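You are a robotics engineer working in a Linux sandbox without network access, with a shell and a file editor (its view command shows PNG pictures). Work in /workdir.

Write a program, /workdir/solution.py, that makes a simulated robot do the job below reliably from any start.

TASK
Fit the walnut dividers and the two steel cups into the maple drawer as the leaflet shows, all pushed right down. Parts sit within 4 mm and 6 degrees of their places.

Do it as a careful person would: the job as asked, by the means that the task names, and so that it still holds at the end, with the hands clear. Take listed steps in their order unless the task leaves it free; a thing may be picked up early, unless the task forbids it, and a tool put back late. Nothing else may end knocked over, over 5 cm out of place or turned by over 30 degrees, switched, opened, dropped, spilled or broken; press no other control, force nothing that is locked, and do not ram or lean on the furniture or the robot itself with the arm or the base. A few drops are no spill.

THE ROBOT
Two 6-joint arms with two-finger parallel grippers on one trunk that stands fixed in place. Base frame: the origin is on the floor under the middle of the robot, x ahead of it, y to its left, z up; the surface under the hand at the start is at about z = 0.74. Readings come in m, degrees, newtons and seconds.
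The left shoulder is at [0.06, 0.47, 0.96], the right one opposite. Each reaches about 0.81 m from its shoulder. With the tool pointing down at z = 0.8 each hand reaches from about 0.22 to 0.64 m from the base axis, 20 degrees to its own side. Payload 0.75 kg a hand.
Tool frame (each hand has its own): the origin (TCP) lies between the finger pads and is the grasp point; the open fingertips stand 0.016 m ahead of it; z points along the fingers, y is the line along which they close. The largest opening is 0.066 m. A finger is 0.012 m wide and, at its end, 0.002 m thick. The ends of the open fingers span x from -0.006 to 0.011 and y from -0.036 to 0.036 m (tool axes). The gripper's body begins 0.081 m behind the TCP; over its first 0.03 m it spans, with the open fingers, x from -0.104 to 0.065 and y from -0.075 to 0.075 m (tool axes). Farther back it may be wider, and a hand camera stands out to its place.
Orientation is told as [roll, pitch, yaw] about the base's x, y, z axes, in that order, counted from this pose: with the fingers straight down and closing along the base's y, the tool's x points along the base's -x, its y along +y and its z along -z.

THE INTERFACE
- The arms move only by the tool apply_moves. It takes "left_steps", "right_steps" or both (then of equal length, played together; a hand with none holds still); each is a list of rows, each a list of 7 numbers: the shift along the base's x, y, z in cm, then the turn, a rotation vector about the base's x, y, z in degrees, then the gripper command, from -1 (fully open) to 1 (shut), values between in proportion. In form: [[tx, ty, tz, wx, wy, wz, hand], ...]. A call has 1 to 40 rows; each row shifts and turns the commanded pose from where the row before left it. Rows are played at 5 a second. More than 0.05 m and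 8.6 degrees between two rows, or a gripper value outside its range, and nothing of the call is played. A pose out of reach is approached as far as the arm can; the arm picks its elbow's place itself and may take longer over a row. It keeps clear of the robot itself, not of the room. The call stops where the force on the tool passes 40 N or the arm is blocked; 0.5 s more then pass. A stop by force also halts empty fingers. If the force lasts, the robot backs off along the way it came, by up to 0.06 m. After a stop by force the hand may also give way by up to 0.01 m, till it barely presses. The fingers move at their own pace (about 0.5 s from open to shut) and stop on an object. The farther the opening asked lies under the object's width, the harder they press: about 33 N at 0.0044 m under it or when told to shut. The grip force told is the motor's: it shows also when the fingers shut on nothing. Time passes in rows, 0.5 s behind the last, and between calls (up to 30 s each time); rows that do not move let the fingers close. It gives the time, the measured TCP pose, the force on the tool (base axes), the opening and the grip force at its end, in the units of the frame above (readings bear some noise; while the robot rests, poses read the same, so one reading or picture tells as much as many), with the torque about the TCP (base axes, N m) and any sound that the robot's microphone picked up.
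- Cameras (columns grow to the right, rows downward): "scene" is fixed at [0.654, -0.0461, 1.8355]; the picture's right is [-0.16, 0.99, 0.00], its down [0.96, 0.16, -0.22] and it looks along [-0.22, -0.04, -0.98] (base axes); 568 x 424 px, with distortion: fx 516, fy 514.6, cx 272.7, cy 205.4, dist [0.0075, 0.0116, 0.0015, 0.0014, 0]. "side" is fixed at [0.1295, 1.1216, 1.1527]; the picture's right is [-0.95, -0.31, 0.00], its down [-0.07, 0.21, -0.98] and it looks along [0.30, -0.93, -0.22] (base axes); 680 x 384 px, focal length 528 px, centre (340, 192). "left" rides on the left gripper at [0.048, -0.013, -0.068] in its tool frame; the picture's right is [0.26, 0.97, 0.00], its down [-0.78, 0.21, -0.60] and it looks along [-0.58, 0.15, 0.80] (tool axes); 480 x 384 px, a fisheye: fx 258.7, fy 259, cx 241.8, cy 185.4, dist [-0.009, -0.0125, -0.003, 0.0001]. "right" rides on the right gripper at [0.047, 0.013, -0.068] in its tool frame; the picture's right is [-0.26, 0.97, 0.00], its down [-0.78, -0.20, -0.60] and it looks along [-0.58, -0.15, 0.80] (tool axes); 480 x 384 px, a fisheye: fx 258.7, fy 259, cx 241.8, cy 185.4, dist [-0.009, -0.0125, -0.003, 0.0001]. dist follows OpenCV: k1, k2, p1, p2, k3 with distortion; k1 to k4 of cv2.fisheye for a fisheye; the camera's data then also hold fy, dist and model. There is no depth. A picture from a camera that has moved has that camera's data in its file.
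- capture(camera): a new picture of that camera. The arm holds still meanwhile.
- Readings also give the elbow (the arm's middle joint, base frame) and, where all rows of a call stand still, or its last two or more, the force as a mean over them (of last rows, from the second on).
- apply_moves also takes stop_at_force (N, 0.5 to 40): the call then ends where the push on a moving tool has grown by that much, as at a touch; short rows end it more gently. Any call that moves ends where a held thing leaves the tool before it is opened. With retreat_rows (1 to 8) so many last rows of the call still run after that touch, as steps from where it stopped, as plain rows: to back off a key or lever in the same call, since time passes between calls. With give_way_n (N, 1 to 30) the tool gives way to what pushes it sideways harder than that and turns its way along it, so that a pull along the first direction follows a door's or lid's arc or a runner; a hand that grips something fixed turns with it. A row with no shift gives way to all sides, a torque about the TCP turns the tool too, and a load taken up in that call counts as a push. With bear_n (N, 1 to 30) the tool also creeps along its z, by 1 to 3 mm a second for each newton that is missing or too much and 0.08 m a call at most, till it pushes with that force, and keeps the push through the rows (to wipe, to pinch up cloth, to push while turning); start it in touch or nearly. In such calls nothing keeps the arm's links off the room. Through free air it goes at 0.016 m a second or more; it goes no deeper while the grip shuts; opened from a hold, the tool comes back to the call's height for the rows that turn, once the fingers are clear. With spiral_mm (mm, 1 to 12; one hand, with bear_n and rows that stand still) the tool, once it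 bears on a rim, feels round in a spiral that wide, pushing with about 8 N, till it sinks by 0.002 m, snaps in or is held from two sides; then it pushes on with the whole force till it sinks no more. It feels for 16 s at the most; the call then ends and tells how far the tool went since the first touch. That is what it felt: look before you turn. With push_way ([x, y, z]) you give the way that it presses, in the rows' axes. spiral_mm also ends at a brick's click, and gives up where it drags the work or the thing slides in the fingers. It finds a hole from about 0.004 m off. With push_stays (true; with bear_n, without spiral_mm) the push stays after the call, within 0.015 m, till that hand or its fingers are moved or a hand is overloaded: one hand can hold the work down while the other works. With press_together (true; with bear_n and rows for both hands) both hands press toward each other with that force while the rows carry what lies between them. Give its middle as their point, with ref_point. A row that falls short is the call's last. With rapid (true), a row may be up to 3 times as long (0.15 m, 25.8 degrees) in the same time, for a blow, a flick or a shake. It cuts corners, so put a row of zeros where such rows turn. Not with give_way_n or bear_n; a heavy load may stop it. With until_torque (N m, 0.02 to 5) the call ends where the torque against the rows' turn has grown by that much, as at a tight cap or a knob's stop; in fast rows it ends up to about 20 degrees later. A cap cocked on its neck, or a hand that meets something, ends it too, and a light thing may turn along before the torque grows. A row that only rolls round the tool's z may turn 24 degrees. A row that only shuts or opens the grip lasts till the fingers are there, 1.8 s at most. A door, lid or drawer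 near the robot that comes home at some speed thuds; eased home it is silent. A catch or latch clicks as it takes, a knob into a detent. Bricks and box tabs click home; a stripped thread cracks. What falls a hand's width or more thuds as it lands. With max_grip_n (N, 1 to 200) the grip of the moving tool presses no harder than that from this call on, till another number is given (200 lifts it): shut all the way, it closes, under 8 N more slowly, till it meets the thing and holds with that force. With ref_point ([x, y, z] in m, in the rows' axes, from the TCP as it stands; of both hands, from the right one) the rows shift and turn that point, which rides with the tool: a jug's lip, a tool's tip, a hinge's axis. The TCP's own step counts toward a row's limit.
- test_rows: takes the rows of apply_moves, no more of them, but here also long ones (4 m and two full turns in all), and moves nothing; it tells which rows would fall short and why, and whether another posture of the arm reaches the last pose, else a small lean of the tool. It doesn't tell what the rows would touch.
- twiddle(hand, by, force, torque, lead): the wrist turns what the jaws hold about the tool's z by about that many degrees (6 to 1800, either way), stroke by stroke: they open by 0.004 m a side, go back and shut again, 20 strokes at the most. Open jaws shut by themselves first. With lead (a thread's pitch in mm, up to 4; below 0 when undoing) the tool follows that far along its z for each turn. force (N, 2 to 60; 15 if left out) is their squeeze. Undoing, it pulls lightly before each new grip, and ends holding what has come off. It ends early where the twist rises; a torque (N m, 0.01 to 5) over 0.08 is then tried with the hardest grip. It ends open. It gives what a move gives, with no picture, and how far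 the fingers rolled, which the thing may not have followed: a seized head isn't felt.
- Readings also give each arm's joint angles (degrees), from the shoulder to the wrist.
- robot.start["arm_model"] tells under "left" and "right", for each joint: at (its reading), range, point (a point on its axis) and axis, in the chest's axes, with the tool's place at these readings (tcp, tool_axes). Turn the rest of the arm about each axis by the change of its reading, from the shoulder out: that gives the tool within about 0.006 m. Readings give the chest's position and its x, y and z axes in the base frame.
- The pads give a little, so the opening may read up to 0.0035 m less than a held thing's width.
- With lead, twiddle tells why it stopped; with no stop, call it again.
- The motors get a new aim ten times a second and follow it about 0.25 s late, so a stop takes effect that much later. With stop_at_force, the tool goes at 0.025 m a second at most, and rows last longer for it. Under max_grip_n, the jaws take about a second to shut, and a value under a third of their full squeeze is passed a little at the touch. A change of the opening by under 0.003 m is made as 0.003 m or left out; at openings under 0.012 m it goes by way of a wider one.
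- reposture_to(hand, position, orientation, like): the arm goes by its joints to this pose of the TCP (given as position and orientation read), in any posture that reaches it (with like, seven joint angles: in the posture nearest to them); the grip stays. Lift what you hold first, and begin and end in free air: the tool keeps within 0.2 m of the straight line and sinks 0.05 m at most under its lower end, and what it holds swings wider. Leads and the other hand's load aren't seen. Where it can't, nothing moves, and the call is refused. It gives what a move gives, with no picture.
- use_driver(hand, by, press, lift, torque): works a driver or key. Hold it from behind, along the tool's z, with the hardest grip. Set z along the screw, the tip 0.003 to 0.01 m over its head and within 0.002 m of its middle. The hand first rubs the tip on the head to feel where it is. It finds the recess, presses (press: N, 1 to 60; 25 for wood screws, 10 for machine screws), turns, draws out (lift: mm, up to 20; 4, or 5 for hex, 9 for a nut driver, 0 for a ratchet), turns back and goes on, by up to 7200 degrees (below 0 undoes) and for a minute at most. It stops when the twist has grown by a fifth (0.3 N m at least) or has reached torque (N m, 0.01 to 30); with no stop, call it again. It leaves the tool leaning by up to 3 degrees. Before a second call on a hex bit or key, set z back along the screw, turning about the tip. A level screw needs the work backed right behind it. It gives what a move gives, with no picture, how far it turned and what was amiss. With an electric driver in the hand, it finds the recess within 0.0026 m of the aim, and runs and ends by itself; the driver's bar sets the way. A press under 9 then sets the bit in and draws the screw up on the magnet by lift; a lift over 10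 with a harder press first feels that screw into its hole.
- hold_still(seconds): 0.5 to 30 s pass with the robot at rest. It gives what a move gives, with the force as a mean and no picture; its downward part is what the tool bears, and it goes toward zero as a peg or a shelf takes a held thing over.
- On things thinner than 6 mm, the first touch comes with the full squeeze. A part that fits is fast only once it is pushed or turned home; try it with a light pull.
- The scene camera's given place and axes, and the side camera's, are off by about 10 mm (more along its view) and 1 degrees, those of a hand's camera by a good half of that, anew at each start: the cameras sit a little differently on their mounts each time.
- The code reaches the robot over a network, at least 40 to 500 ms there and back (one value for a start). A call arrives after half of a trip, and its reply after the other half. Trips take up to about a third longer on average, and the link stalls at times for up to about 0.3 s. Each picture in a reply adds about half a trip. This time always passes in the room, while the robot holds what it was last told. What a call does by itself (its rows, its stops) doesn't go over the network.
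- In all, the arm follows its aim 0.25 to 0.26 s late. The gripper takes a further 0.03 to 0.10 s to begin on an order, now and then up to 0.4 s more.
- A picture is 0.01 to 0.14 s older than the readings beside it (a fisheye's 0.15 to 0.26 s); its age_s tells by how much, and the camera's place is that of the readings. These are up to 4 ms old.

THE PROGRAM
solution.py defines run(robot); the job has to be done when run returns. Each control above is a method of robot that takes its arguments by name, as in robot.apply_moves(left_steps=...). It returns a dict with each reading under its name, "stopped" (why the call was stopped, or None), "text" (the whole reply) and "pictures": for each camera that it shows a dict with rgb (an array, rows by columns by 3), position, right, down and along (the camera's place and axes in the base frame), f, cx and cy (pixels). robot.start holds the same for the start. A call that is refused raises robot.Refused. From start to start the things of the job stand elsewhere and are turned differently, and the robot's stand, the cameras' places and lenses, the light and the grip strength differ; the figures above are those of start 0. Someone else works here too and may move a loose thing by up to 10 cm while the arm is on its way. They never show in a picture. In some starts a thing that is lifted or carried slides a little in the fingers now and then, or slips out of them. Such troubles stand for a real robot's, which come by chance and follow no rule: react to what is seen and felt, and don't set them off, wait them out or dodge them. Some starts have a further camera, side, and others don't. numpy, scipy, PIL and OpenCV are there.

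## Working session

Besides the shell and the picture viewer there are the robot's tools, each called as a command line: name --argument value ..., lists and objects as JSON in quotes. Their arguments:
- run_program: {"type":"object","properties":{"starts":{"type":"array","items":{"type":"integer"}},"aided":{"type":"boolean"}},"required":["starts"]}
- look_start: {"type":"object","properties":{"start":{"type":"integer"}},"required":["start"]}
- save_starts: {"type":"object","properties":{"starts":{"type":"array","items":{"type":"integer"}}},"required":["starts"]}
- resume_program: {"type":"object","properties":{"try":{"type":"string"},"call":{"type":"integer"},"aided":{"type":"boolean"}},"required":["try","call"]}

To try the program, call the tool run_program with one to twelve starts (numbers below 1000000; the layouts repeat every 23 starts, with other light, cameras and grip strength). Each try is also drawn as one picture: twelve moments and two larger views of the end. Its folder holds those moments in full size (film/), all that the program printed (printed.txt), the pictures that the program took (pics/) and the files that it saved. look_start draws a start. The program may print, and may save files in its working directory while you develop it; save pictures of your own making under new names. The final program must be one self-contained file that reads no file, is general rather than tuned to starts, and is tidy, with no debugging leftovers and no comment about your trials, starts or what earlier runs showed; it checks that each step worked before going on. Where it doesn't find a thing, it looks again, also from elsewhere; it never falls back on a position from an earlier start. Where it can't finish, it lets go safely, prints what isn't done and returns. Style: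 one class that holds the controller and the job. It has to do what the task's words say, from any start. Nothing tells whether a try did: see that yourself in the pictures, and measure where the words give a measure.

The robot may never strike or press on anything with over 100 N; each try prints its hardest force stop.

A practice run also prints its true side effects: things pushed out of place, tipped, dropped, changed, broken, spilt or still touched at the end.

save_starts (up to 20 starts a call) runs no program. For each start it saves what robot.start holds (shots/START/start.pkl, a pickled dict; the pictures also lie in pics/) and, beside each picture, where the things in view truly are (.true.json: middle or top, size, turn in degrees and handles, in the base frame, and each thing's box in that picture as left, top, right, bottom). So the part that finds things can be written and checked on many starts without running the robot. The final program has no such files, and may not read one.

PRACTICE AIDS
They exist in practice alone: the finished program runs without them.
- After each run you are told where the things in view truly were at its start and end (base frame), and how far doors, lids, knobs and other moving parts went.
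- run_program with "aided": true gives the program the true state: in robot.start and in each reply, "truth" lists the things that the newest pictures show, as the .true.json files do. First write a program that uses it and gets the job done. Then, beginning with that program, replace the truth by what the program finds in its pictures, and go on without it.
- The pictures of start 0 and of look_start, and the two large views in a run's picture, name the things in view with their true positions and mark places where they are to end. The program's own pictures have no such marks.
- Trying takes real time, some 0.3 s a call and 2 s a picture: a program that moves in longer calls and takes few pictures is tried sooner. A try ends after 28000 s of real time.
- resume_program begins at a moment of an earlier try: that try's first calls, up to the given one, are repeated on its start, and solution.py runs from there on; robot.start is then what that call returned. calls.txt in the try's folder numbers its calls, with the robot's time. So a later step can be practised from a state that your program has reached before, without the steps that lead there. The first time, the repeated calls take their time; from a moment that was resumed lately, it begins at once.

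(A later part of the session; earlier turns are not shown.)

```bash
cd /workdir; cat src/b_model.py src/c_eyes.py
```

```text
class DrawerFitter:
    """Keeps one estimate of the arms, cameras and things, corrects it by every picture, and does the job."""

    def __init__(self, robot):
        self.robot = robot
        self.shapes = make_shapes()
        self.nodes, self.doubt = [], np.zeros((0, 0))
        self.arms = [self.add_arm(name, side) for name, side in (("left", 1), ("right", -1))]
        self.scene = self.add("camera", None, camera_pose(robot.start["pictures"]["scene"]), 8, 0.8,
                              name="scene", gain=None)
        self.add("table", None, shift(z=TABLE), 0, 0)
        self.drawer, self.parts, self.things, self.table_top = None, [], [], None
        self.last_scores = []
        self.drawn, self.shunned, self.lost = False, [], None
        self.places = [Record(kind=kind, part=None, mouth=gates[0] * MM, gates=np.array(gates) * MM,
                              local=shift(u * MM, v * MM, (FLOOR + PART_SIZES[kind][2] / 2) * MM) @ turn(z=yaw * DEG))
                       for kind, u, v, yaw, gates in PLACES]

    # The estimate: a tree of poses with one covariance, six numbers for each node.

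    def add(self, kind, parent, local, shifts, turns, **more):
        first = len(self.doubt)
        node = Record(slot=slice(first, first + 6), kind=kind, shape=self.shapes.get(kind), **more)
        self.nodes.append(node)
        self.doubt = block_diag(self.doubt, np.zeros((6, 6)))
        self.settle(node, parent, local, shifts, turns)
        return node

    def add_arm(self, name, side):
        start = self.robot.start
        model = start["arm_model"][name]
        shoulder, elbow, wrist, tool = *np.array(model["point"])[[1, 3, 5]], np.array(model["tcp"])
        upper, fore, hand = np.linalg.norm([elbow - shoulder, wrist - elbow, tool - wrist], axis=1)
        arm = Record(shoulder=shoulder + start["chest position"], links=np.array([0, upper, fore, 0, hand, 0]))
        reading = self.reading(start, name)
        angles = backward(arm, reading)
        arm = self.add("hand", None, reading, 0, 0, name=name, side=side, **vars(arm), angles=angles, errors=np.zeros(6),
                       bias=np.zeros(6), leads=np.array([0, 0.4, 0.4, 0, 0.4, 0]), gap=start[name + "_finger_gap"], grip=-1.0,
                       held=None, width=0.0, intended=None)
        arm.aim = command(arm, angles, arm.leads)[0]
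        self.doubt[arm.slot, arm.slot] += np.diag(np.array([1.5, 1.5, 2, 2, 2, 2]) * DEG) ** 2
        mount = inverse(reading) @ camera_pose(start["pictures"][name])
        arm.camera = self.add("camera", arm, mount, 0.5, 0, name=name, gain=None)
        swing = np.linalg.inv(carry(mount, np.zeros(3)))[:, 3:] * 0.6 * DEG
        self.doubt[arm.camera.slot, arm.camera.slot] += swing @ swing.T
        return arm

    @staticmethod
    def reading(reply, name):
        rotation = Rotation.from_euler("xyz", reply[name + "_orientation"], degrees=True).as_matrix()
        return frame(rotation @ np.diag([-1.0, 1, -1]), reply[name + "_position"])

    def settle(self, node, parent, local, shifts, turns):
        """Starts a node's estimate afresh, with deviations in mm and degrees along its own axes."""
        node.parent, node.local = parent, local
        self.doubt[node.slot], self.doubt[:, node.slot] = 0, 0
        self.unsettle(node, shifts, turns)
        self.refresh()

    def unsettle(self, node, shifts, turns):
        self.doubt[node.slot, node.slot] += np.diag(np.r_[np.ones(3) * shifts * MM, np.ones(3) * turns * DEG] ** 2 + 1e-14)

    def refresh(self):
        for node in self.nodes:
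            if node.kind == "hand":
                node.local, node.levers, node.forearm = forward(node, node.angles + node.errors)
                node.shape = hand_shape(node.gap)
        for node in self.nodes:
            node.pose, parent = node.local, node.parent
            while parent:
                node.pose, parent = parent.local @ node.pose, parent.parent

    def levers(self, node, pivot):
        """How a node moves about pivot with each number of the estimate."""
        matrix = np.zeros((6, len(self.doubt)))
        while node:
            matrix[:, node.slot] = (carry(shift(*node.pose[:3, 3]), pivot) @ node.levers if node.kind == "hand"
                                    else carry(node.pose, pivot))
            node = node.parent
        return matrix

    def nudge(self, step):
        for node in self.nodes:
            if node.kind == "hand":
                node.errors = node.errors + step[node.slot]
            else:
                node.local = node.local @ motion(step[node.slot])
        self.refresh()

    def remember(self):
        return [(node, dict(vars(node))) for node in self.nodes], self.doubt.copy()

    def recall(self, memory):
        for node, state in memory[0]:
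            vars(node).update(state)
        self.doubt = memory[1].copy()

    def family(self, node):
        """The visible things that move as one with a node."""
        return [node] * (node.kind not in RESTS) + [part for part in self.parts if part.parent is node]

    # Seeing: the things' modelled edges are fitted to the edges in a picture.

    def shoot(self, camera, picture=None):
        """Takes a picture and scales its colours so that lit maple has a green of 1."""
        picture = picture or self.robot.capture(camera=camera.name)["pictures"][camera.name]
        image = cv2.GaussianBlur(picture["rgb"].astype(np.float32), (0, 0), 0.7)
        colours = image[::3, ::3].reshape(-1, 3)
        red, yellow = -np.diff(np.log(colours + 3)).T
        maple = (red > 0.05) & (red < 0.36) & (yellow > 0.25) & (yellow < 0.66) & (yellow > 1.25 * red) & (colours[:, 1] > 70)
        if camera.gain is None or maple.mean() > 0.15:
            camera.gain = np.full(3, 140.0)
            if maple.sum() > 200:
                maple &= yellow > np.percentile(yellow[maple], 80) - 0.14
                green = np.percentile(colours[maple, 1], 85)
                maple &= colours[:, 1] > 0.75 * green
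                camera.gain = green * np.exp([np.median(red[maple]) - 0.18, 0, 0.38 - np.median(yellow[maple])])
        if camera.parent:
            clear = self.finger_mask(picture, camera.local, camera.parent.gap)
            self.doubt[camera.parent.slot, camera.parent.slot] += np.eye(6) * (0.03 * DEG) ** 2
        else:
            clear = np.pad(np.ones(np.subtract(image.shape[:2], 8), bool), 4)
        return Record(camera=camera, picture=picture, clear=clear, gap=camera.parent and camera.parent.gap,
                      image=image / camera.gain.astype(np.float32))

    @staticmethod
    def finger_mask(picture, mount, gap):
        """Which pixels of a hand camera are free of its fingers and of the lens's rim."""
        clear = np.zeros(picture["rgb"].shape[:2], np.uint8)
        cv2.circle(clear, (round(picture["cx"]), round(picture["cy"])), round(1.02 * picture["f"]), 1, -1)
        blade = [(6.5, 1.1, 16), (6.5, 0, 16), (-2.4, 0, 14.4), (17, 23, -36), (17, 6, -36), (-26, 6, -45), (-26, 23, -45)]
        knuckle = [(18 + 11 * np.cos(a), y, -50 + 11 * np.sin(a)) for a in np.arange(12) * np.pi / 6 for y in (6, 26)]
        root = [(x, y, z) for x in (-27, 14) for y in (6, 25) for z in (-45, -85)]
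        for hull in map(np.array, (blade, knuckle, root)):
            dense = (hull[:, None, None] + (hull - hull[:, None])[:, :, None] * np.linspace(0, 1, 5)[:, None]).reshape(-1, 3)
            for side in (-1, 1):
                pixels = project(picture, apply(inverse(mount), (dense * MM + [0, gap / 2, 0]) * [1, side, 1]))
                cv2.fillConvexPoly(clear, cv2.convexHull(np.round(pixels).astype(np.int32)), 0)
        return cv2.erode(clear, np.ones((9, 9), np.uint8), borderValue=0) > 0

    def calibrate(self, camera, shots):
        """Shifts a hand camera's estimate until the fingers' modelled outlines lie on those in its pictures."""
        lines = np.array([[[8.18, 4.81, 11.88], [13.93, 15.75, -15.21]], [[-4.34, 0.69, 9.61], [-15.13, 3.58, -21.25]]]) * MM
        for reach, deviation in ((40, 5 * MM), (8, 1.5 * MM), (4, 0.5 * MM)):
            offsets, back, slopes, strengths = np.arange(-reach - 4, reach + 4.01, 0.5), inverse(camera.local), [], []
            for shot, side in product(shots, (1, -1)):
                ends = (lines + [0, shot.gap / 2, 0]) * [1, side, 1]
                way = np.repeat(ends[:, 1] - ends[:, 0], 16, 0)
                points = np.repeat(ends[:, 0], 16, 0) + way * np.tile(np.linspace(0, 1, 16), 2)[:, None]
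                pixels, ahead, inside, *moved = (project(shot.picture, apply(back, each)) for each in (
                    points, points + 0.01 * way, ends.mean((0, 1)), *(points - 1e-5 * np.eye(3)[:, None])))
                normal = (ahead - pixels)[:, ::-1] * [-1, 1]
                normal *= (np.sign((normal * (pixels - inside)).sum(1)) / np.linalg.norm(normal, axis=1))[:, None]
                slopes.append(((np.array(moved) - pixels) * normal).sum(2).T / 1e-5)
                colours = cv2.remap(shot.image, (pixels[:, None] + offsets[:, None] * normal[:, None]).astype(np.float32), None,
                                    cv2.INTER_LINEAR, borderMode=cv2.BORDER_REPLICATE)
                change = np.linalg.norm(np.gradient(colours, axis=1), axis=2)
                peak = (change > np.roll(change, 1, 1)) & (change >= np.roll(change, -1, 1)) & (np.abs(offsets) <= reach)
                dark = self.materials(colours)[AIR]
                strengths.append(peak * ramp(change, 0.01, 0.05) * np.roll(dark, 6, 1) * (1 - np.roll(dark, -6, 1)))
            camera.local = shift(*deviation * self.search(np.vstack(slopes) * deviation, offsets, np.vstack(strengths))) @ camera.local
        self.refresh()
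        for shot in shots:
            shot.clear = self.finger_mask(shot.picture, camera.local, shot.gap)

    @staticmethod
    def materials(colours):
        """How well colours suit each material; the first entry is for the dark robot."""
        logs = np.log(colours + 0.025)
        light, red, yellow = logs[..., 1], logs[..., 0] - logs[..., 1], logs[..., 1] - logs[..., 2]
        hue, blur = red - yellow * (0.8 - 0.33 * np.minimum(yellow, 1.2)), 0.06 * ramp(light, -1.2, -2.4)
        maple = ramp(yellow, 0.14, 0.27) * ramp(hue - blur, 0.04, -0.02) * ramp(light, -3.0, -2.3)
        walnut = ramp(red, 0.04, 0.1) * ramp(hue + blur, -0.035, 0.015) * ramp(light + 1.5 * np.minimum(red, 0.4), 0.45, 0.15)
        paint = ramp(yellow, 0.36, 0.24) * ramp(light, -1.1, -0.7) * ramp(red, -0.09, -0.03)
        steel = ramp(yellow, 0.42, 0.28) * ramp(red, 0.3, 0.2)
        dark = ramp(light, -0.7, -1.0) * ramp(red + yellow, 0.5, 0.35)
        return np.stack([dark, maple, walnut, paint, steel])

    @staticmethod
    def finish(thing, hit, upward):
        """Material and rough brightness of points on a thing."""
        x, y, z = np.abs(hit.T) / MM
        if thing.kind == "drawer":
            paint = hit[:, 0] / MM < 0.01 - HALF_U - WALL
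            beyond = np.maximum(x - HALF_U, y - HALF_V)
            groove = (z < RIM - 0.01) & (beyond > 0.01) & (beyond < WALL / 2)
            shade = np.where(groove, 0.4, np.where(upward, np.where(z > 20, 1.0, 0.8), 0.62))
            return np.where(paint, PAINT, MAPLE), np.where(paint, np.where(upward, 1.4, 0.9), shade)
        if thing.kind == "cup":
            return STEEL, np.where(upward & (z > 30), 1.2, 0.4)
        if thing.kind == "hand":
            return AIR, 0
        groove = (y < 5.9) & (x < 150) & (thing.kind == "long")
        return WALNUT, np.where(upward & (z > 24), 0.38, np.where(groove, 0.15, 0.21))

    def surfaces(self, camera, targets):
        """For rays from a camera through targets: distance, material, shade and face number of the first hit."""
        nearest = np.full(len(targets), np.inf)
        material, shade, face, grazing = (np.zeros(len(targets), kind) for kind in (int, float, float, bool))
        things = [self.drawer, *self.parts, *[arm for arm in self.arms if arm is not camera.parent]]
        for number, thing in enumerate(filter(None, things)):
            back = inverse(thing.pose)
            start = apply(back, camera.pose[:3, 3])
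            way = apply(back, targets) - start
            slope = 1 / np.where(np.abs(way) < 1e-12, 1e-12, way).T[:, :, None]
            low, high = (thing.shape.boxes - start).transpose(1, 2, 0)[:, :, None]
            enter = np.minimum(low * slope, high * slope)
            near = enter.max(0)
            near[(near > np.maximum(low * slope, high * slope).min(0)) | (near < 0)] = np.inf
            box = near.argmin(1)
            rays = np.flatnonzero(near[np.arange(len(box)), box] < nearest)
            nearest[rays] = near[rays, box[rays]]
            axis = enter[:, rays, box[rays]].argmax(0)
            hit = start + way[rays] * nearest[rays, None]
            face[rays] = 10 * number + 3 * axis + 1.5 + hit[np.arange(len(rays)), axis]
            material[rays], shade[rays] = self.finish(thing, hit, np.abs(thing.pose[2, axis]) > 0.7)
            grazing[rays] = (np.abs(way[rays, axis]) < 0.17 * np.linalg.norm(way[rays], axis=1)) & (material[rays] == WALNUT)
        return nearest, material, shade, face, grazing

    def outline(self, shot, bodies, spacing):
        """The edge points of bodies that the camera should see, and what should lie on either side of them."""
        points = np.vstack([apply(body.pose, body.shape.points) for body in bodies])
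        ways, outs = np.hstack([np.array([body.shape.ways, body.shape.outs]) @ body.pose[:3, :3].T for body in bodies])
        labels = np.concatenate([body.shape.labels + 1000 * i for i, body in enumerate(bodies)])
        ranks = np.concatenate([body.shape.ranks for body in bodies])
        back, origin = inverse(shot.camera.pose), shot.camera.pose[:3, 3]
        pixels = project(shot.picture, apply(back, points))
        tangent = project(shot.picture, apply(back, points + 1.5 * MM * ways)) - pixels
        step = np.linalg.norm(tangent, axis=1) + 1e-9
        column, row = np.clip(np.round(pixels), 0, np.array(shot.clear.shape[::-1]) - 1).astype(int).T
        keep = shot.clear[row, column] & (step > 0.25) & (ranks % np.clip(np.round(spacing / step), 1, 50) == 0)
        keep[keep] = self.surfaces(shot.camera, points[keep])[0] > 0.998
        points, labels, pixels, tangent = points[keep], labels[keep], pixels[keep], tangent[keep] / step[keep, None]
        normal = tangent[:, ::-1] * [-1, 1]
        slope = np.stack([((project(shot.picture, apply(back, points + 1e-5 * e)) - pixels) * normal).sum(1)
                          for e in np.eye(3)], 1) / 1e-5
        probes = points + np.array([-2.6, -0.3, 0.3, 2.6])[:, None, None] * slope / (slope ** 2).sum(1)[:, None]
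        _, material, shade, face, grazing = (v.reshape(4, -1) for v in self.surfaces(shot.camera, probes.reshape(-1, 3)))
        same = np.abs(np.diff(face, axis=0)) < 1e-5
        real = ((material[0] != material[3]) | (np.abs(shade[0] - shade[3]) > 0.05)) & ~same[1]
        sweep, moves = np.c_[slope, np.cross(points - origin, slope)], np.zeros((len(points), len(self.doubt)))
        for i, body in enumerate(bodies):
            moves[labels // 1000 == i] = sweep[labels // 1000 == i] @ (self.levers(body, origin) - self.levers(shot.camera, origin))
        scale, radius = np.linalg.norm(slope, axis=1), np.array([body.shape.radius for body in bodies])[labels // 1000]
        inset = radius * scale * np.interp((outs[keep] * slope).sum(1) / scale, (-2, -1, -0.6, 0.6, 1, 2), (-1, 0, -0.15, 0.15, 0, 1))
        edges = dict(pixels=pixels - inset[:, None] * normal, tangent=tangent, normal=normal, labels=labels, moves=moves,
                     alone=same[0] & same[2] & ~grazing.any(0), faint=grazing.any(0), scale=scale, material=material[::3].T,
                     sign=np.sign(shade[3] - shade[0]) * ~(grazing | np.isin(material, (AIR, STEEL)))[::3].any(0))
        return Record(**{name: values[real] for name, values in edges.items()})

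    def candidates(self, shot, edges, reach):
        """Offsets across each edge point, the strength of fitting picture edges there, and how much a lack of them tells."""
        offsets = np.arange(-reach - 3, reach + 3.01, 0.5)
        places = (edges.pixels[:, None, None] + offsets[:, None, None] * edges.normal[:, None, None]
                  + np.arange(-2, 3)[:, None] * edges.tangent[:, None, None]).astype(np.float32)
        places = places.reshape(len(places), -1, 2)
        colours = cv2.remap(shot.image, places, None, cv2.INTER_LINEAR, borderMode=cv2.BORDER_REPLICATE)
        colours = colours.reshape(len(places), len(offsets), 5, 3).mean(2)
        clear = cv2.remap(shot.clear.astype(np.uint8), places[:, 2::5], None, cv2.INTER_NEAREST)
        level = gaussian_filter1d(colours.mean(2), 5, axis=1) + 0.12
        change = np.gradient(colours, 0.5, axis=1)
        bright = change.mean(2)
        tint = np.linalg.norm(change - bright[..., None] * colours / (colours.mean(2, keepdims=True) + 0.02), axis=2)
        unknown = np.isin(edges.material, (AIR, STEEL))
        mixed = edges.material[:, :1] != edges.material[:, 1:]
        response = np.hypot(bright, np.where(mixed, 1, 0.5) * tint)
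        suits, rows, sides = self.materials(colours), np.arange(len(places)), []
        for side, roll in ((0, 5), (1, -5)):
            own, other = edges.material[:, side], edges.material[:, 1 - side]
            suit = np.where((own == AIR)[:, None], 1 - 0.7 * suits[other, rows] * (other != STEEL)[:, None], suits[own, rows])
            sides.append(np.roll(0.15 + 0.85 * suit, roll, 1))
        fitting = sides[0] * sides[1]
        before, after = np.roll(response, 1, 1), np.roll(response, -1, 1)
        peak = (response > before) & (response >= after) & (np.abs(offsets) <= reach) & (clear > 0)
        peak &= response > 0.6 * np.maximum(np.roll(response, 4, 1), np.roll(response, -4, 1))
        contrast = (response / level / 0.03) ** 2
        strength = peak * contrast / (1 + contrast) * fitting * np.where(edges.sign[:, None] * bright < 0, np.where(mixed, 0.8, 0.45), 1)
        exact = offsets + 0.25 * (before - after) / np.minimum(before - 2 * response + after, -1e-9)
        middle = len(offsets) // 2
        hidden = ((suits[0][:, [middle - 5, middle + 5]] > 0.5) & ~unknown).any(1)
        telling = ~hidden * np.where(edges.faint, 0.3, 1 - 0.7 * fitting[:, middle] * ~unknown.all(1))
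        return offsets, strength, np.where(peak, exact, 0), telling

    @staticmethod
    def search(moves, offsets, strength):
        """The step, in standard deviations, that puts the most edge points on picture edges."""
        _, sizes, basis = np.linalg.svd(moves / np.sqrt(len(moves)), full_matrices=False)
        basis = basis[:np.clip((sizes > 0.4).sum(), 1, 7)]
        moves, size, rows = moves @ basis.T, len(basis), np.arange(len(moves))
        products = (moves[:, :, None] * moves[:, None]).reshape(len(moves), -1)
        tables = {}
        for blur in (5.0, 3.0, 1.8, 1.0):
            mass, pull = (gaussian_filter1d(values, 2 * blur, axis=1, mode="constant") * 5 * blur
                          for values in (strength, strength * offsets))
            tables[blur] = mass, pull / (mass + 1e-9)

        def cells(guesses):
            return np.clip(np.round((guesses @ moves.T - offsets[0]) * 2), 0, len(offsets) - 1).astype(int)

        def best(guesses, blur, count):
            scores = np.minimum(tables[blur][0][rows, cells(guesses)], 1).sum(1) - 1.5 * (guesses ** 2).sum(1)
            return guesses[np.argsort(-scores)[:count]]

        def improve(guesses, blurs):
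            for blur in blurs:
                index = cells(guesses)
                mass, pull = (table[rows, index] for table in tables[blur])
                weight = mass / (mass + 0.25) / (3 * blur) ** 2
                normal = (weight @ products).reshape(-1, size, size) + np.eye(size)
                guesses = np.linalg.solve(normal, ((weight * pull) @ moves)[..., None])[..., 0]
            return guesses

        random = np.random.default_rng(0)
        soft = np.linalg.cholesky(np.linalg.inv(moves.T @ moves / len(moves) / 16 + np.eye(size)))
        guesses = np.vstack([np.zeros(size), best(random.normal(size=(1500, size)), 3.0, 120)])
        guesses = np.vstack([improve(guesses[:40], (5.0, 5.0)), guesses])
        for _ in range(3):
            leaders = best(improve(guesses, (3.0, 3.0, 1.8, 1.8, 1.8, 1.0, 1.0)), 1.0, 12)
            guesses = np.vstack([leaders, np.repeat(leaders, 9, 0) + random.normal(size=(108, size)) @ soft.T])
        return leaders[0] @ basis

    def fit(self, shot, bodies):
        """Corrects the estimate by the edges of bodies in a picture, and gives the share of them that is there."""
        root, total = np.linalg.cholesky(self.doubt + 1e-14 * np.eye(len(self.doubt))), np.zeros(len(self.doubt))
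        unit = np.eye(len(total))
        for stage in ("wide", "near", 2.5, 1.5, 1.5):
            edges = self.outline(shot, bodies, 7 if isinstance(stage, str) else 4.5)
            if len(edges.pixels) < 10:
                return 0.0
            moves = edges.moves @ root
            if isinstance(stage, str):
                scope = unit if stage == "wide" else np.linalg.cholesky(np.linalg.inv(unit + moves.T @ moves / len(moves) / 25))
                reach = int(np.clip(2.5 * np.percentile(np.linalg.norm(moves @ scope, axis=1), 80) + 2, 4, 45))
                step = scope @ self.search(moves @ scope, *self.candidates(shot, edges, reach)[:2])
            else:
                _, strength, exact, telling = self.candidates(shot, edges, 3)
                choice = (strength * np.exp(-0.5 * (exact / stage) ** 2)).argmax(1)
                found, offset = (values[np.arange(len(choice)), choice] for values in (strength, exact))
                _, edge, crowd = np.unique(edges.labels, return_inverse=True, return_counts=True)
                bevel = np.hypot(0.12, 0.2 * MM * edges.scale)
                trust = found ** 2 * np.where(edges.alone, 1, 0.15) / (0.45 ** 2 + crowd[edge] * bevel ** 2)
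                step = np.zeros(len(total))
                for _ in range(4):
                    miss = offset - moves @ step
                    weighted = moves.T * trust / (1 + (miss / (0.35 + bevel) / stage) ** 2) ** 2
                    step = np.linalg.solve(weighted @ moves + unit, weighted @ offset - total)
                hit = (found > 0.25) & (np.abs(miss) < 0.8 + 1.5 * bevel)
            self.nudge(root @ step)
            total += step
        self.doubt = root @ np.linalg.solve(weighted @ moves + unit, root.T)
        return hit.sum() / (np.maximum(hit, telling).sum() + 3)
```

```bash
cd /workdir; cat src/c_find.py src/d_move.py
```

```text
    # Finding: a thing's pattern is slid and turned over the picture, as it looks from straight above.

    def cues(self, shot, height):
        """What a picture shows on the chart's cells at a height in mm, as maps from 0 to 1."""
        points = apply(inverse(shot.camera.pose), CHART + [0, 0, height * MM])
        pixels = project(shot.picture, points).astype(np.float32)
        colours = cv2.remap(shot.image, pixels, None, cv2.INTER_LINEAR)
        seen = cv2.remap(shot.clear.astype(np.uint8), pixels, None, cv2.INTER_NEAREST) * (points[..., 2] > 0)
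        suits, logs = self.materials(colours), np.log(colours + 0.025)
        blue = (logs[..., 2] - logs[..., 0]) * seen
        usual = np.percentile(blue[(seen > 0) & (colours[..., 1] > 0.3)], 94)
        nearby = cv2.blur(cv2.dilate(cv2.blur(blue, (7, 7)), np.ones((25, 25), np.uint8)), (15, 15))
        table = ramp(blue - np.clip(nearby, usual - 0.12, usual), -0.17, -0.06) * ramp(logs[..., 1], -1.4, -1.05)
        ridge = cv2.morphologyEx(logs[..., 1], cv2.MORPH_TOPHAT, np.ones((5, 5), np.uint8))
        maps = dict(wood=np.maximum(suits[MAPLE], suits[WALNUT]), walnut=suits[WALNUT],
                    paint=suits[PAINT] * (1 - table), steel=suits[STEEL] * (1 - table), rim=suits[STEEL] * ramp(ridge, 0.05, 0.6),
                    table=table)
        return {name: values * seen for name, values in maps.items()}

    def pattern(self, thing):
        """Layers of cue, height, margin and rectangles (middles and half sizes), in mm, and the turns to try."""
        u, v = HALF_U + WALL, HALF_V + WALL
        if thing.kind == "drawer":
            return [("wood", 70, 18, [(0, 0, u, v)]), ("paint", 95, 18, [(-u - 9, 0, 10, 137)])], range(0, 360, 4)
        if thing.kind == "cup":
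            return [("steel", 55, 20, [(0, 0, 28, 28)]),
                    ("rim", 72, 7, [(26, 0, 2, 27), (-26, 0, 2, 27), (0, 26, 27, 2), (0, -26, 27, 2)])], range(0, 90, 5)
        bars = [(*part.local[:2, 3] / MM, PART_SIZES[part.kind][0] / 2, 7) for part in self.family(thing)]
        return [("walnut", 42, 16, bars), ("wood", 6, 15, [(0, 0, *RESTS[thing.kind][0])] + bars)], range(0, 360, 4)

    def vacant(self, shot, thing, height):
        """Which cells of the chart, at a height in mm, lie over the table and are seen clear of the other things."""
        back, free = inverse(shot.camera.pose), np.ones(shot.clear.shape, np.float32)
        for other in self.things:
            for body in {other, *self.family(other)} - {thing}:
                corners = apply(back @ body.pose, np.array([corner for box in body.shape.boxes for corner in product(*box.T)]))
                cv2.fillConvexPoly(free, cv2.convexHull(project(shot.picture, corners).astype(np.int32)), float(other is thing))
        pixels = project(shot.picture, apply(back, CHART + [0, 0, height * MM])).astype(np.float32)
        return cv2.remap(free, pixels, None, cv2.INTER_NEAREST) * self.on_table(CHART, -20 * MM)

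    def on_table(self, points, margin):
        low, high = self.table_top
        return ((points[..., :2] > low + margin) & (points[..., :2] < high - margin)).all(-1)

    def sightings(self, shot, thing):
        """The few level poses on the table at which a thing's pattern stands out most."""
        layers, yaws = self.pattern(thing)
        vacant, scores = self.vacant(shot, thing, layers[0][1]), np.ones((len(yaws), *CHART.shape[:2]), np.float32)
        for cue, height, margin, rectangles in layers:
            values = self.cues(shot, height)[cue].astype(np.float32)
            middles, halves = np.array(rectangles).reshape(-1, 2, 2).transpose(1, 0, 2)
            reach = int((np.linalg.norm(np.abs(middles) + halves, axis=1).max() + margin) * MM / CELL)
            cells = np.moveaxis(np.mgrid[-reach:reach + 1, -reach:reach + 1], 0, -1) * CELL / MM
            for score, yaw in zip(scores, yaws):
                outside = (np.abs((cells @ turn(z=yaw * DEG)[:2, :2])[:, :, None] - middles) - halves).max(3).min(2)
                inside = ramp(outside, 1.5, -1.5)
                band = (1 - inside) * (outside < margin)
                score *= np.maximum(cv2.filter2D(values, -1, inside / inside.sum() - band / band.sum()), 0.01)
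                if cue == layers[0][0]:
                    score *= ramp(cv2.filter2D(vacant, -1, inside / inside.sum()), 0.5, 0.85)
        poses, least = [], max(0.5 * scores.max(), 0.015)
        while len(poses) < 4 and scores.max() > least:
            index, row, column = np.unravel_index(scores.argmax(), scores.shape)
            poses.append(shift(*CHART[row, column]) @ turn(z=yaws[index] * DEG) @ shift(z=-thing.shape.boxes[:, 0, 2].min()))
            self.last_scores.append(scores.max())
            alike = np.abs((np.subtract(yaws, yaws[index]) + 180) % 360 - 180) < 100
            scores[alike, max(row - 12, 0):row + 13, max(column - 12, 0):column + 13] = 0
        return poses

    def outline_table(self, shot):
        """Puts the table where its outline holds the most blue."""
        blue = cv2.boxFilter(self.cues(shot, 0)["table"] ** 2, -1, np.round(TABLE_SIZE[::-1] / CELL).astype(int), borderType=cv2.BORDER_CONSTANT)
        self.table_top = CHART.reshape(-1, 3)[blue.argmax(), :2] + np.outer((-0.5, 0.5), TABLE_SIZE)

    def place_leaflet(self, shot):
        """Stands the leaflet beyond the drawer, where its outline parts paper from the rest most clearly."""
        corners = np.array([(55, -210, 265), (-97, -210, 0), (-97, 210, 0), (55, 210, 265)]) * MM
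        border, middle = np.linspace(corners, np.roll(corners, 1, 0), 16).reshape(-1, 3), corners.mean(0)
        points = np.vstack([middle + (border - middle) * scale for scale in (0.94, 0.975, 1.025, 1.06)])
        poses = np.array([shift(*self.drawer.pose[:2, 3], TABLE) @ shift(x, y) @ turn(z=yaw * DEG) for x, y, yaw in
                          product(np.arange(0.22, 0.42, 0.008), np.arange(-0.25, 0.25, 0.01), range(-9, 10, 3))])
        seen = inverse(shot.camera.pose) @ poses
        pixels = project(shot.picture, points @ seen[:, :3, :3].transpose(0, 2, 1) + seen[:, None, :3, 3]).astype(np.float32)
        paper = cv2.remap(self.materials(shot.image)[PAINT], pixels, None, cv2.INTER_NEAREST, borderMode=cv2.BORDER_REPLICATE)
        scores = paper @ np.repeat([1, -1], len(points) // 2)
        self.last_scores = [scores.max() / len(points) * 2]
        self.things.append(self.add("leaflet", None, poses[scores.argmax()], 0, 0))

    def locate(self, thing, shot):
        """Puts a thing where a picture shows it best, with the camera's error; tells whether it was there."""
        before = self.remember()
        best, least = before, self.enough(thing) - 0.1
        for pose in self.sightings(shot, thing):
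            self.recall(before)
            self.settle(thing, None, pose, (4, 4, 0.3), (0.1, 0.1, 3))
            link = np.eye(len(self.doubt))
            link[thing.slot] += np.diag([1, 1, 0, 0, 0, 1]) @ np.linalg.solve(
                carry(pose, pose[:3, 3]), self.levers(shot.camera, pose[:3, 3]))
            self.doubt = link @ self.doubt @ link.T
            share = self.fit(shot, self.family(thing))
            if share > least:
                best, least = self.remember(), share + 0.12
            if least > 1:
                break
        self.recall(best)
        self.things += [thing] * (best is not before and thing not in self.things)
        return best is not before

    # Moving: paths are joint angles, and the commands make up for the joints' sag and friction.

    def send(self, arm, rows, **options):
        """Plays rows and takes in the readings; raises if the arm was stopped or lost what it held."""
        for first in range(0, len(rows), 40):
            reply = self.robot.apply_moves(**{arm.name + "_steps": [[*map(float, row), arm.grip] for row in rows[first:first + 40]]}, **options)
            for each in self.arms:
                angles = backward(each, self.reading(reply, each.name))
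                travel = np.abs(angles - each.angles) @ [1, 1, 1, 0.3, 0.5, 0.15]
                self.doubt[each.slot, each.slot] += np.eye(6) * (0.13 * DEG) ** 2 * travel
                each.angles, each.gap, each.force = angles, reply[each.name + "_finger_gap"], np.array(reply[each.name + "_wrist_force"])
            self.refresh()
            if reply["stopped"]:
                arm.aim = command(arm, arm.angles, 0)[0]
                raise Setback(f"the {arm.name} arm was stopped: {reply['stopped']}")

    def play(self, arm, path, pressing=False):
        """Moves an arm along a path, and learns from where it stops unless it may have been pressing."""
        rows, start, anchor, leads = [], arm.angles, arm.angles, arm.leads
        for angles in path - arm.errors:
            moved = np.abs(angles - anchor) > 0.06 * DEG
            leads, anchor = np.where(moved, np.sign(angles - anchor), leads), np.where(moved, angles, anchor)
            aim = command(arm, angles, leads)[0]
            twist = twist_between(arm.aim, aim) / np.repeat([0.01, DEG], 3)
            pieces = int(max(np.linalg.norm(twist[:3]) / 4.8, np.linalg.norm(twist[3:]) / 8.4)) + 1
            rows += [twist / pieces] * pieces
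            arm.aim = aim
        self.send(arm, rows + [np.zeros(6)])
        middle, friction = command(arm, arm.angles, 0)
        lags = np.clip((backward(arm, arm.aim) - backward(arm, middle)) / friction, -1, 1)
        arm.leads = np.where(np.abs(arm.angles - start) > friction, leads, lags)
        if not pressing:
            miss = twist_between(command(arm, arm.angles, arm.leads)[0], arm.aim)
            arm.bias = arm.bias + miss * (0.3 + 0.6 * ramp(np.linalg.norm(miss[:3]), 3.5 * MM, 8 * MM))

    def open_to(self, arm, gap):
        grip = float(np.clip(1 - 2 * gap / FULL_GAP, -1, 1))
        if grip != arm.grip:
            arm.grip = grip
            self.send(arm, [np.zeros(6)] * 2)

    def follow(self, arm, poses, pressing=False):
        """Takes the tool through poses; only on the way up may it leave them where its joints end."""
        path = backward(arm, poses)
        reached = np.clip(path, JOINT_RANGE[0] - 7 * DEG, JOINT_RANGE[1] + 5 * DEG)
        if (reached != path).any() and poses[-1, 2, 3] < arm.pose[2, 3] + 20 * MM:
            raise Setback(f"the {arm.name} arm does not reach")
        self.play(arm, reached, pressing)

    def slide(self, arm, goal, step=20 * MM, pressing=False):
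        """Takes the tool to goal along a straight line."""
        twist = twist_between(arm.pose, goal)
        count = int(max(np.linalg.norm(twist[:3]) / step, np.linalg.norm(twist[3:]) / (5 * DEG))) + 1
        self.follow(arm, np.array([motion(twist * (i + 1) / count, arm.pose[:3, 3]) @ arm.pose for i in range(count)]), pressing)

    def clearance(self, shape, poses, ignore=()):
        """The gap, up to 6 cm, between shape at each of poses and the things that are not in a hand."""
        gaps = np.full(len(poses), 60 * MM)
        for thing in self.nodes:
            if thing.shape and thing.kind != "hand" and thing not in ignore and thing.parent not in self.arms:
                hulls = [Record(boxes=np.array([[s.boxes[:, 0].min(0), s.boxes[:, 1].max(0)]])) for s in (shape, thing.shape)]
                near = distance(hulls[0], poses, hulls[1], thing.pose) < gaps
                if near.any():
                    gaps[near] = np.minimum(gaps[near], distance(shape, poses[near], thing.shape, thing.pose))
        return gaps

    def other(self, arm):
        return self.arms[arm is self.arms[0]]

    def apart(self, arm, path, drop=0.0):
        """The gap between the two arms at each posture of path, with the other one so much lower."""
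        other = self.other(arm)
        beside = self.pieces(other, [other.angles + other.errors])
        return np.min([distance(*own, shape, shift(z=-drop) @ poses[0])
                       for own, (shape, poses) in product(self.pieces(arm, path), beside)], 0)

    def pieces(self, arm, path):
        """The shapes of the hand, the forearm and the load, with their poses along path."""
        tools, _, forearms = map(np.array, zip(*[forward(arm, angles) for angles in path]))
        load = [(arm.held.shape, tools @ arm.held.local)] if arm.held else []
        return [(arm.shape, tools), (self.shapes["forearm"], forearms), *load]

    def room(self, arm, path):
        """The gap that an arm leaves to everything else at each posture of path."""
        return np.min([self.clearance(*piece) for piece in self.pieces(arm, path)] + [self.apart(arm, path)], 0)

    def travel(self, arm, goal):
        """Takes the tool to goal by the first of some joint paths that keeps clear of everything."""
        start, end = arm.angles + arm.errors, backward(arm, goal)
        other = self.other(arm)
        if not other.held and min(self.apart(arm, [end]), self.apart(arm, [end], -0.1), self.apart(arm, [(start + end) / 2])) < 40 * MM:
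            self.park(other)
        needed = min(25 * MM, 0.75 * self.room(arm, [start, end]).min())
        up, back = np.array([0, -12, 0, 0, 12, 0]) * DEG, np.array([0, -28, 35, 0, -7, 0]) * DEG
        random = np.random.default_rng(0)
        exits, entries = ([here, here + up, here + back, here + up + back, backward(arm, pose @ shift(z=-90 * MM))]
                          for here, pose in ((start, arm.pose), (end, goal)))
        detours = (start + end) / 2 + back + random.normal(size=(40, 6)) * [0.2, 0.2, 0.3, 0.4, 0.3, 1.0]
        routes = [[], *product(exits, entries), *product(detours), *product(exits[-1:], detours, entries[-1:])]
        paths = []
        for route in routes:
            stops, path = [start, *[np.clip(stop, *JOINT_RANGE) for stop in route], end], []
            for a, b in zip(stops, stops[1:]):
                path += list(np.linspace(a, b, int(np.linalg.norm((b - a) * [2.2, 2.2, 1.8, 1, 1.2, 1]) / (6.5 * DEG)) + 2)[1:])
            paths.append(np.array(path))
        for path in sorted(paths, key=len):
            if self.room(arm, path).min() >= needed:
                return self.play(arm, path)
        raise Setback(f"the {arm.name} arm finds no free way")

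    def park(self, arm):
        goal = shift(*arm.shoulder) @ shift(0.17, 0.1 * arm.side, 0.12) @ turn(y=np.pi)
        if np.linalg.norm(goal[:3, 3] - arm.pose[:3, 3]) > 50 * MM:
            self.travel(arm, goal)

    def watch(self, arm, target, facing, drop=0.0):
        """Takes an arm's camera to where it sees target along facing or against it, clear of the other arm's way down."""
        eye = shift(*arm.camera.local[:3, 3]) @ turn(x=arm.camera.local[1, 3] / 0.1, y=-14 * DEG)
        options = np.array(list(product(np.arange(0, 360, 15), (25, 38, 50), (0, 30, 150, 180, 210, 330), (0.2, 0.25, 0.31))))
        angles = np.c_[options[:, 0], 90 + options[:, 1], options[:, 2]]
        sights = np.tile(np.eye(4), (len(options), 1, 1))
        sights[:, :3, :3] = Rotation.from_euler("ZYZ", angles, degrees=True).as_matrix()
        sights[:, :3, 3] = target - options[:, 3:] * sights[:, :3, 2]
        tools = np.concatenate([sights @ inverse(eye), arm.pose[None]])
        sights, postures = tools @ eye, backward(arm, tools)
        lines = target - sights[:, :3, 3]
        ranges = np.linalg.norm(lines, axis=1)
        costs = (strain(arm, tools) + 4 * (1 - np.abs(lines @ facing) / ranges) + 8 * np.abs(ranges - 0.2) + 2 * np.abs(sights[:, 2, 1])
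                 + 20 * (1 - (lines * sights[:, :3, 2]).sum(1) / ranges) + 0.15 * np.linalg.norm(postures - arm.angles, axis=1))
        costs[-1] -= 0.6
        for index in np.argsort(costs)[:min(150, np.isfinite(costs).sum())]:
            posture = postures[index:index + 1]
            if min(self.room(arm, posture), self.apart(arm, posture, drop), self.apart(arm, posture, drop / 2)) > 35 * MM:
                if index < len(options):
                    self.open_to(arm, FULL_GAP)
                    self.travel(arm, tools[index])
                return
        self.park(arm)
```

```bash
cd /workdir; cat src/e_plan.py src/z_dev.py
```

```text
    # Planning: which hand takes a part where, and whether it has to be handed over.

    def grips(self, kind):
        """Tool poses in a part's axes that pinch solid wood or steel near its top or an end, with their widths and costs."""
        length, thickness, height = np.array(PART_SIZES[kind]) * MM
        yaws = (0, 90, 180, 270) if kind == "cup" else (0, 180)
        edges = [(turn(z=yaw * DEG) @ shift(z=height / 2 - depth * MM), thickness, length, extra) for yaw, (depth, extra) in
                 product(yaws[:len(yaws) // 2], ((3, 0), (18, 0)) if kind == "cup" else ((10, 0), (4, 1.0)))]
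        edges += [(turn(z=yaw * DEG) @ turn(y=np.pi / 2) @ shift(z=length / 2 - 8 * MM), thickness, height, 1.0) for yaw in yaws]
        if kind == "cup":
            edges += [(turn(z=yaw * DEG) @ shift(0, (length - SHEET * MM) / 2, height / 2 - depth * MM), SHEET * MM, length, extra)
                      for yaw, (depth, extra) in product(yaws, ((3, 0.3), (-1, 1.5)))]
        shape, grips = self.shapes[kind], []
        for edge, width, span, extra in edges:
            spacing, stride = (5 * MM, 7.5) if span == length < 0.1 else (10 * MM, 7.5 if span == length else 15)
            steps = int((span / 2 - 10 * MM) / spacing + 1e-6)
            poses = np.array([edge @ turn(z=yaw * DEG) @ shift(step * spacing) @ turn(y=np.pi + lean * DEG)
                              for yaw, lean, step in product((0, 180), np.arange(-75, 76, stride), range(-steps, steps + 1))])
            tilts, levers = np.arccos(np.clip(-poses[:, 2, 2], -1, 1)) / DEG, np.cross(poses[:, :3, 3], poses[:, :3, 1])[:, 2]
            costs = extra + (tilts / 35) ** 2 + (WEIGHTS[kind] * levers / 0.03) ** 2 + (levers / length) ** 2
            pads = np.array([(x * MM, width / 2 - 0.5 * MM, z * MM, 1) for x, z in ((0, 5), (0, 15), (-7, 6), (7, 6))])
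            points = (poses @ pads.T).transpose(0, 2, 1)[:, :, None, :3]
            points[:, 2:, :, 2] = np.minimum(points[:, 2:, :, 2], height / 2 - MM)
            sound = ((points >= shape.boxes[:, 0]) & (points <= shape.boxes[:, 1])).all(3).any(2).all(1) & (tilts < 121)
            sound &= distance(hand_shape(openings(width)[0]), poses, shape, np.eye(4)) > MM
            sound &= distance(hand_shape(width, fingers=False), poses, shape, np.eye(4)) > 6 * MM
            grips += [(pose, width, cost) for pose, cost in zip(poses[sound], costs[sound])]
        return np.rec.array(grips, GRIP)

    def grip_costs(self, arm, part, pose, grips, rise, placing=False):
        """What it costs an arm to hold a part at pose, and that much higher, by each grip; infinite where it cannot."""
        tools = pose @ grips.pose
        costs = np.maximum(strain(arm, tools), strain(arm, shift(z=rise) @ tools))
        for width in np.unique(grips.width):
            free = np.isfinite(costs) & (grips.width == width)
            room = self.clearance(hand_shape(openings(width)[placing]), tools[free], [part])
            costs[free] += np.where(room > 2 * MM, ramp(room, 9 * MM, 2 * MM), np.inf)
        return costs

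    def place_options(self, arm, part, place, grips):
        """For each grip: the cost of fitting the part with it, the part's pose in the drawer and its height on release."""
        costs, choices = np.full(len(grips), np.inf), [None] * len(grips)
        turns = {"cross": (0,), "cup": (0, 90, 180, 270)}.get(part.kind, (0, 180))
        for yaw, lift in product(turns, np.array([0, 5, 10, 14, 18, 24]) * MM):
            local, better = place.local @ turn(z=yaw * DEG), np.flatnonzero(costs > 120 * lift)
            found = 120 * lift + self.grip_costs(arm, part, shift(z=lift) @ self.drawer.pose @ local, grips[better],
                                                 place.mouth + HOVER - lift, placing=True)
            for index in better[found < costs[better]]:
                choices[index] = Record(place=place, local=local, lift=lift)
            costs[better] = np.minimum(costs[better], found)
        return costs, choices

    def reachable(self, kind):
        """Tells whether some hand can hold a part of a kind in each of the places that are left for it."""
        part, grips = next(part for part in self.parts if part.kind == kind and part.parent is not self.drawer), self.grips(kind)
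        return all(any(self.place_options(arm, part, place, grips)[0].min() < 7 for arm in self.arms)
                   for place in self.places if place.kind == kind and not place.part)

    @staticmethod
    def pairs(grips, totals, limit, margin):
        """The pairs of grips with which two hands can meet and part with some margin, by rising total cost up to limit."""
        order = np.flatnonzero(totals < limit)
        order, body = order[np.argsort(totals.flat[order])], hand_shape(0, fingers=False, sweep=70)
        for batch in np.split(order, range(2000, len(order), 2000)):
            first, second = np.unravel_index(batch, totals.shape)
            relative = inverse(grips.pose[first]) @ grips.pose[second]
            gaps = distance(body, relative, body, np.eye(4))
            for widths in product(np.unique(grips.width), repeat=2):
                chosen = (gaps > margin) & (grips.width[first] == widths[0]) & (grips.width[second] == widths[1])
                gaps[chosen] = distance(hand_shape(openings(widths[1])[0], sweep=70), relative[chosen],
                                        hand_shape(openings(widths[0])[1], sweep=70), np.eye(4))
            yield from zip(first[gaps > margin], second[gaps > margin])

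    def meeting(self, part, giver, first, taker, second):
        """The best pose over the table at which two hands can hold a part at these tool poses, or None."""
        middle, downward = (first[:3, 3] + second[:3, 3]) / 2, first[:3, 2] + second[:3, 2]
        poses = MEETINGS @ frame(Rotation.align_vectors([[0, 0, -1]], [downward])[0].as_matrix()) @ shift(*-middle)
        hands = (giver, first), (taker, second)
        costs = 10 * (MEETINGS[:, 2, 3] - TABLE) + sum(
            np.maximum(strain(arm, poses @ grip), strain(arm, poses @ grip @ shift(z=-70 * MM))) for arm, grip in hands)
        for pose in poses[np.argsort(costs)[:min(30, np.isfinite(costs).sum())], None]:
            own, other = ([(hand_shape(FULL_GAP), pose @ grip),
                           (self.shapes["forearm"], forward(arm, backward(arm, pose[0] @ grip))[2][None])] for arm, grip in hands)
            if (all(distance(*piece, shape, at[0]) > 35 * MM for piece, (shape, at) in list(product(own, other))[1:])
                    and all(self.clearance(*piece, [part]) > 35 * MM for piece in (own[0], other[0], (part.shape, pose)))):
                return pose[0]
        return None

    def relay(self, grips, puts):
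        """Each arm's costs of fitting a part by each grip if it may hand it over once more."""
        costs = [put.copy() for put in puts]
        for own, put in zip(costs, puts[::-1]):
            good = np.flatnonzero(np.isfinite(put))
            good = good[np.argsort((grips.cost + put)[good])][:600]
            totals = np.full((len(grips), len(grips)), np.inf)
            totals[:, good[::len(good) // 40 + 1]] = (2.5 + grips.cost + put)[good[::len(good) // 40 + 1]]
            for first, second in self.pairs(grips, totals, 100, 9 * MM):
                own[first] = min(own[first], totals[first, second])
        return costs

    def route(self, part, grips, picks, options):
        """The cheapest way for a part to one place, given each arm's costs of the grips; it may begin with a hand-over."""
        best, (puts, seats) = Record(cost=100.0, part=part, giver=None), zip(*options)
        for arm, pick, put, seat in zip(self.arms, picks, puts, seats):
            index = np.argmin(pick + put)
            if pick[index] + put[index] < best.cost:
                best = Record(cost=pick[index] + put[index], part=part, giver=arm, taker=arm, first=grips[index], seat=seat[index])
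        margins = (8 * MM, 6 * MM, 4 * MM) if part.parent in self.arms else (8 * MM,)
        for _ in range(3):
            for margin, (giver, pick, put) in product(margins, zip(self.arms, picks, puts[::-1])):
                totals = 2.5 + (8 - margin / MM) / 2 + 0.5 * pick[:, None] + grips.cost + put
                for first, second in islice(self.pairs(grips, totals, best.cost, margin), 30):
                    meeting = self.meeting(part, giver, grips.pose[first], self.other(giver), grips.pose[second])
                    if meeting is not None:
                        best = Record(cost=totals[first, second], part=part, giver=giver, taker=self.other(giver),
                                      first=grips[first], second=grips[second], meeting=meeting, seat=None)
                        break
            if best.giver or not np.isfinite(picks).any():
                break
            puts = self.relay(grips, puts)
        return best

    def plan(self, kind):
        """The route of the next part of a kind, such that the other one keeps a good route too."""
        parts = [part for part in self.parts if part.kind == kind and part.parent is not self.drawer]
        places = [place for place in self.places if place.kind == kind and not place.part]
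        holder = next((arm for arm in self.arms if arm.held), None)
        grips = self.grips(kind)
        alike = sum((grips.pose[:, :3, :3] * pose[:3, :3]).sum((1, 2)) > 1 + 2 * np.cos(20 * DEG) for pose in self.shunned)
        grips.cost += 3 * np.maximum(alike - 1, 0)
        if holder:
            skew = np.linalg.norm(twist_between(holder.intended, inverse(holder.held.local))[3:])
            grips = np.rec.array([(inverse(holder.held.local), holder.width, np.inf), *grips.tolist()], GRIP)
        puts = [[self.place_options(arm, parts[0], place, grips) for arm in self.arms] for place in places]
        routes = []
        for part in parts:
            if holder and part is holder.held:
                picks = np.full((2, len(grips)), np.inf)
                picks[self.arms.index(holder), 0] = (skew / (8 * DEG)) ** 2
            else:
                picks = [grips.cost + self.grip_costs(arm, part, part.pose, grips, 60 * MM) for arm in self.arms]
            routes.append([self.route(part, grips, picks, each) for each in puts])
        shares = min(([row[index] for row, index in zip(routes, order)] for order in permutations(range(len(places)))),
                     key=lambda chosen: sum(route.cost for route in chosen))
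        best = min((route for route in shares if not holder or route.part is holder.held), key=lambda route: route.cost)
        if not best.giver:
            raise Setback(f"no hand can bring the {NAMES[kind]} to its place")
        return best

import pickle, time, traceback, sys
np.set_printoptions(precision=1, suppress=True, linewidth=220)
KIND = {'maple drawer': 'drawer', 'long divider': 'long', 'notched cross divider': 'cross', 'medium divider': 'medium', 'short divider': 'short', 'square steel cup': 'cup',
        'long divider rest': 'long rest', 'short divider rest': 'short rest', 'drawer leaflet': 'leaflet'}
LOG = [None]
def log(*a): print(*a, file=LOG[0] or sys.stdout, flush=True)
class Spy:
    def __init__(s, robot): s.robot, s.start, s.calls, s.truth, s.time, s.pics, s.Refused = robot, robot.start, 0, robot.start.get('truth'), 0, 0, getattr(robot, 'Refused', ValueError)
    def __getattr__(s, name):
        def call(**k):
            r = getattr(s.robot, name)(**k); s.calls += 1; s.time = r.get('time', s.time); s.pics += name == 'capture'
            if r.get('truth'): s.truth = r['truth']
            if r.get('stopped'): log('   STOPPED', s.calls, r['stopped'])
            if 'sound' in r.get('text', ''): log('   SOUND', s.calls, [l for l in r['text'].split('\n') if 'sound' in l])
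            return r
        return call
class Dev(DrawerFitter):
    def __init__(s, robot):
        s.snaps, s.moves, s.coin = [], [], np.random.default_rng(int(time.time()))
        super().__init__(Spy(robot))
    def truth_survey(s):
        th = s.robot.truth; th = th['things'] if isinstance(th, dict) else th
        P = {}
        for t in th: P.setdefault(KIND.get(t['name']), []).append(shift(*t['centre'][:2], TABLE) @ turn(z=t['yaw'] * DEG))
        shot = s.shoot(s.scene, s.robot.start['pictures']['scene']); s.outline_table(shot)
        s.drawer = s.add('drawer', None, P['drawer'][0] @ shift(.018), (3, 3, .3), (.1, .1, 1)); s.things.append(s.drawer)
        for kind, (_, slots) in RESTS.items():
            pose = P[kind][0] @ turn(z=np.pi / 2) if kind in P else P['long'][0] @ shift(y=-.0797) if kind == 'long rest' else P['medium'][0] @ shift(-.055, -.0275)
            rest = s.add(kind, None, pose, (3, 3, .3), (.1, .1, 1)); s.things.append(rest)
            s.parts += [s.add(k, rest, shift(x * MM, y * MM, 31 * MM), (1, .4, .2), (.5, .1, .2)) for k, x, y in slots]
        s.parts += [s.add('cup', None, p @ shift(z=36 * MM), (3, 3, .3), (.1, .1, 2)) for p in P['cup']]; s.things += s.parts[-2:]
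        s.place_leaflet(shot)
    def fit(s, shot, bodies):
        s.snaps.append(pickle.dumps(dict(nodes=[{**vars(n), 'shape': None, 'parent': n.parent and n.parent.slot.start // 6, 'held': None, 'camera': None, 'home': None} for n in s.nodes], doubt=s.doubt.astype('f4'),
                       pic=getattr(shot, 'number', 0), cam=shot.camera.slot.start // 6, bodies=[b.slot.start // 6 for b in bodies], call=s.robot.calls)))
        before = bodies[0].pose; cam = shot.camera.pose
        r = super().fit(shot, bodies)
        tw = twist_between(before, cam @ inverse(shot.camera.pose) @ bodies[0].pose) / np.repeat([MM, DEG], 3)
        s.last_note = getattr(s, 'last_note', '') + '%.2f,' % r
        if VERBOSE: log('    fit#%d %s %s %.2f' % (len(s.snaps) - 1, shot.camera.name, '+'.join(sorted({b.kind for b in bodies[:2]})), r), tw)
        return r
    def confirm(s, shot, thing, *a):
        r = super().confirm(shot, thing, *a)
        if not r: log('    REFUSED', shot.camera.name, thing.kind)
        return r
    def shoot(s, camera, picture=None):
        shot = super().shoot(camera, picture); shot.number = 0 if picture else s.robot.pics
        return shot
    def play(s, arm, path, pressing=False):
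        a0, b0, s0 = arm.angles, arm.bias, arm.leads
        super().play(arm, path, pressing)
        s.moves.append(dict(arm=arm.name, start=a0, path=path - arm.errors, end=arm.angles, bias=b0, slack=s0, aim=arm.aim, pressing=pressing, force=arm.force, call=s.robot.calls, held=arm.held and arm.held.kind))
    def locate(s, thing, shot):
        s.last_scores = []; r = super().locate(thing, shot)
        log('locate', thing.kind, shot.camera.name, r, np.round(np.array(s.last_scores, float), 2).tolist(), thing.pose[:3, 3] / MM, '%.0f' % (np.arctan2(thing.pose[1, 0], thing.pose[0, 0]) / DEG)); return r
    def report(s, arm, part=None, seat=None, words=None):
        head = '[%d %.0fs]' % (s.robot.calls, s.robot.time)
        if isinstance(arm, Exception): return log(head, 'SETBACK', arm)
        if part is None:
            plan = arm; d = lambda g: 'at=%.0f,%.0f w=%.0f lean=%.0f cam=%+d' % (*g.pose[:2, 3] / MM, g.width / MM, np.degrees(np.arcsin(np.clip(g.pose[0, 2] + g.pose[1, 2], -1, 1))), np.sign(g.pose[0, 0] + g.pose[1, 0]))
            two = plan.taker is not plan.giver
            log(head, 'PLAN', plan.part.kind, 'held' if plan.giver.held else 'pick', 'cost %.1f' % plan.cost, plan.giver.name, d(plan.first), *((plan.taker.name, d(plan.second)) if two else ()),
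                *(('lift %.0f' % (plan.seat.lift / MM), plan.seat.local[:2, 3] / MM) if plan.seat else ()))
            return
        o = s.offsets(part, seat.local) / MM
        tilt = twist_between(inverse(arm.intended), part.local) / np.repeat([MM, DEG], 3) if arm.held else ''
        log(head, '%-7s' % words, part.kind, o[0], o[1], 'F', arm.force, 'inhand', tilt)
VERBOSE = True
def run(robot):
    LOG[0] = open('log.txt', 'w'); job = Dev(robot); t0 = time.time()
    try: job.run()
    except Exception: traceback.print_exc(file=LOG[0]); print(repr(sys.exc_info()[1]))
    print('placed', sum(bool(p.part) for p in job.places), 'sim %.0f' % job.robot.time, 'real', round(time.time() - t0), 'cpu', round(time.process_time()), 'pics', job.robot.pics)
    LOG[0].close(); pickle.dump((job.snaps, job.moves), open('snaps.pkl', 'wb'))
```

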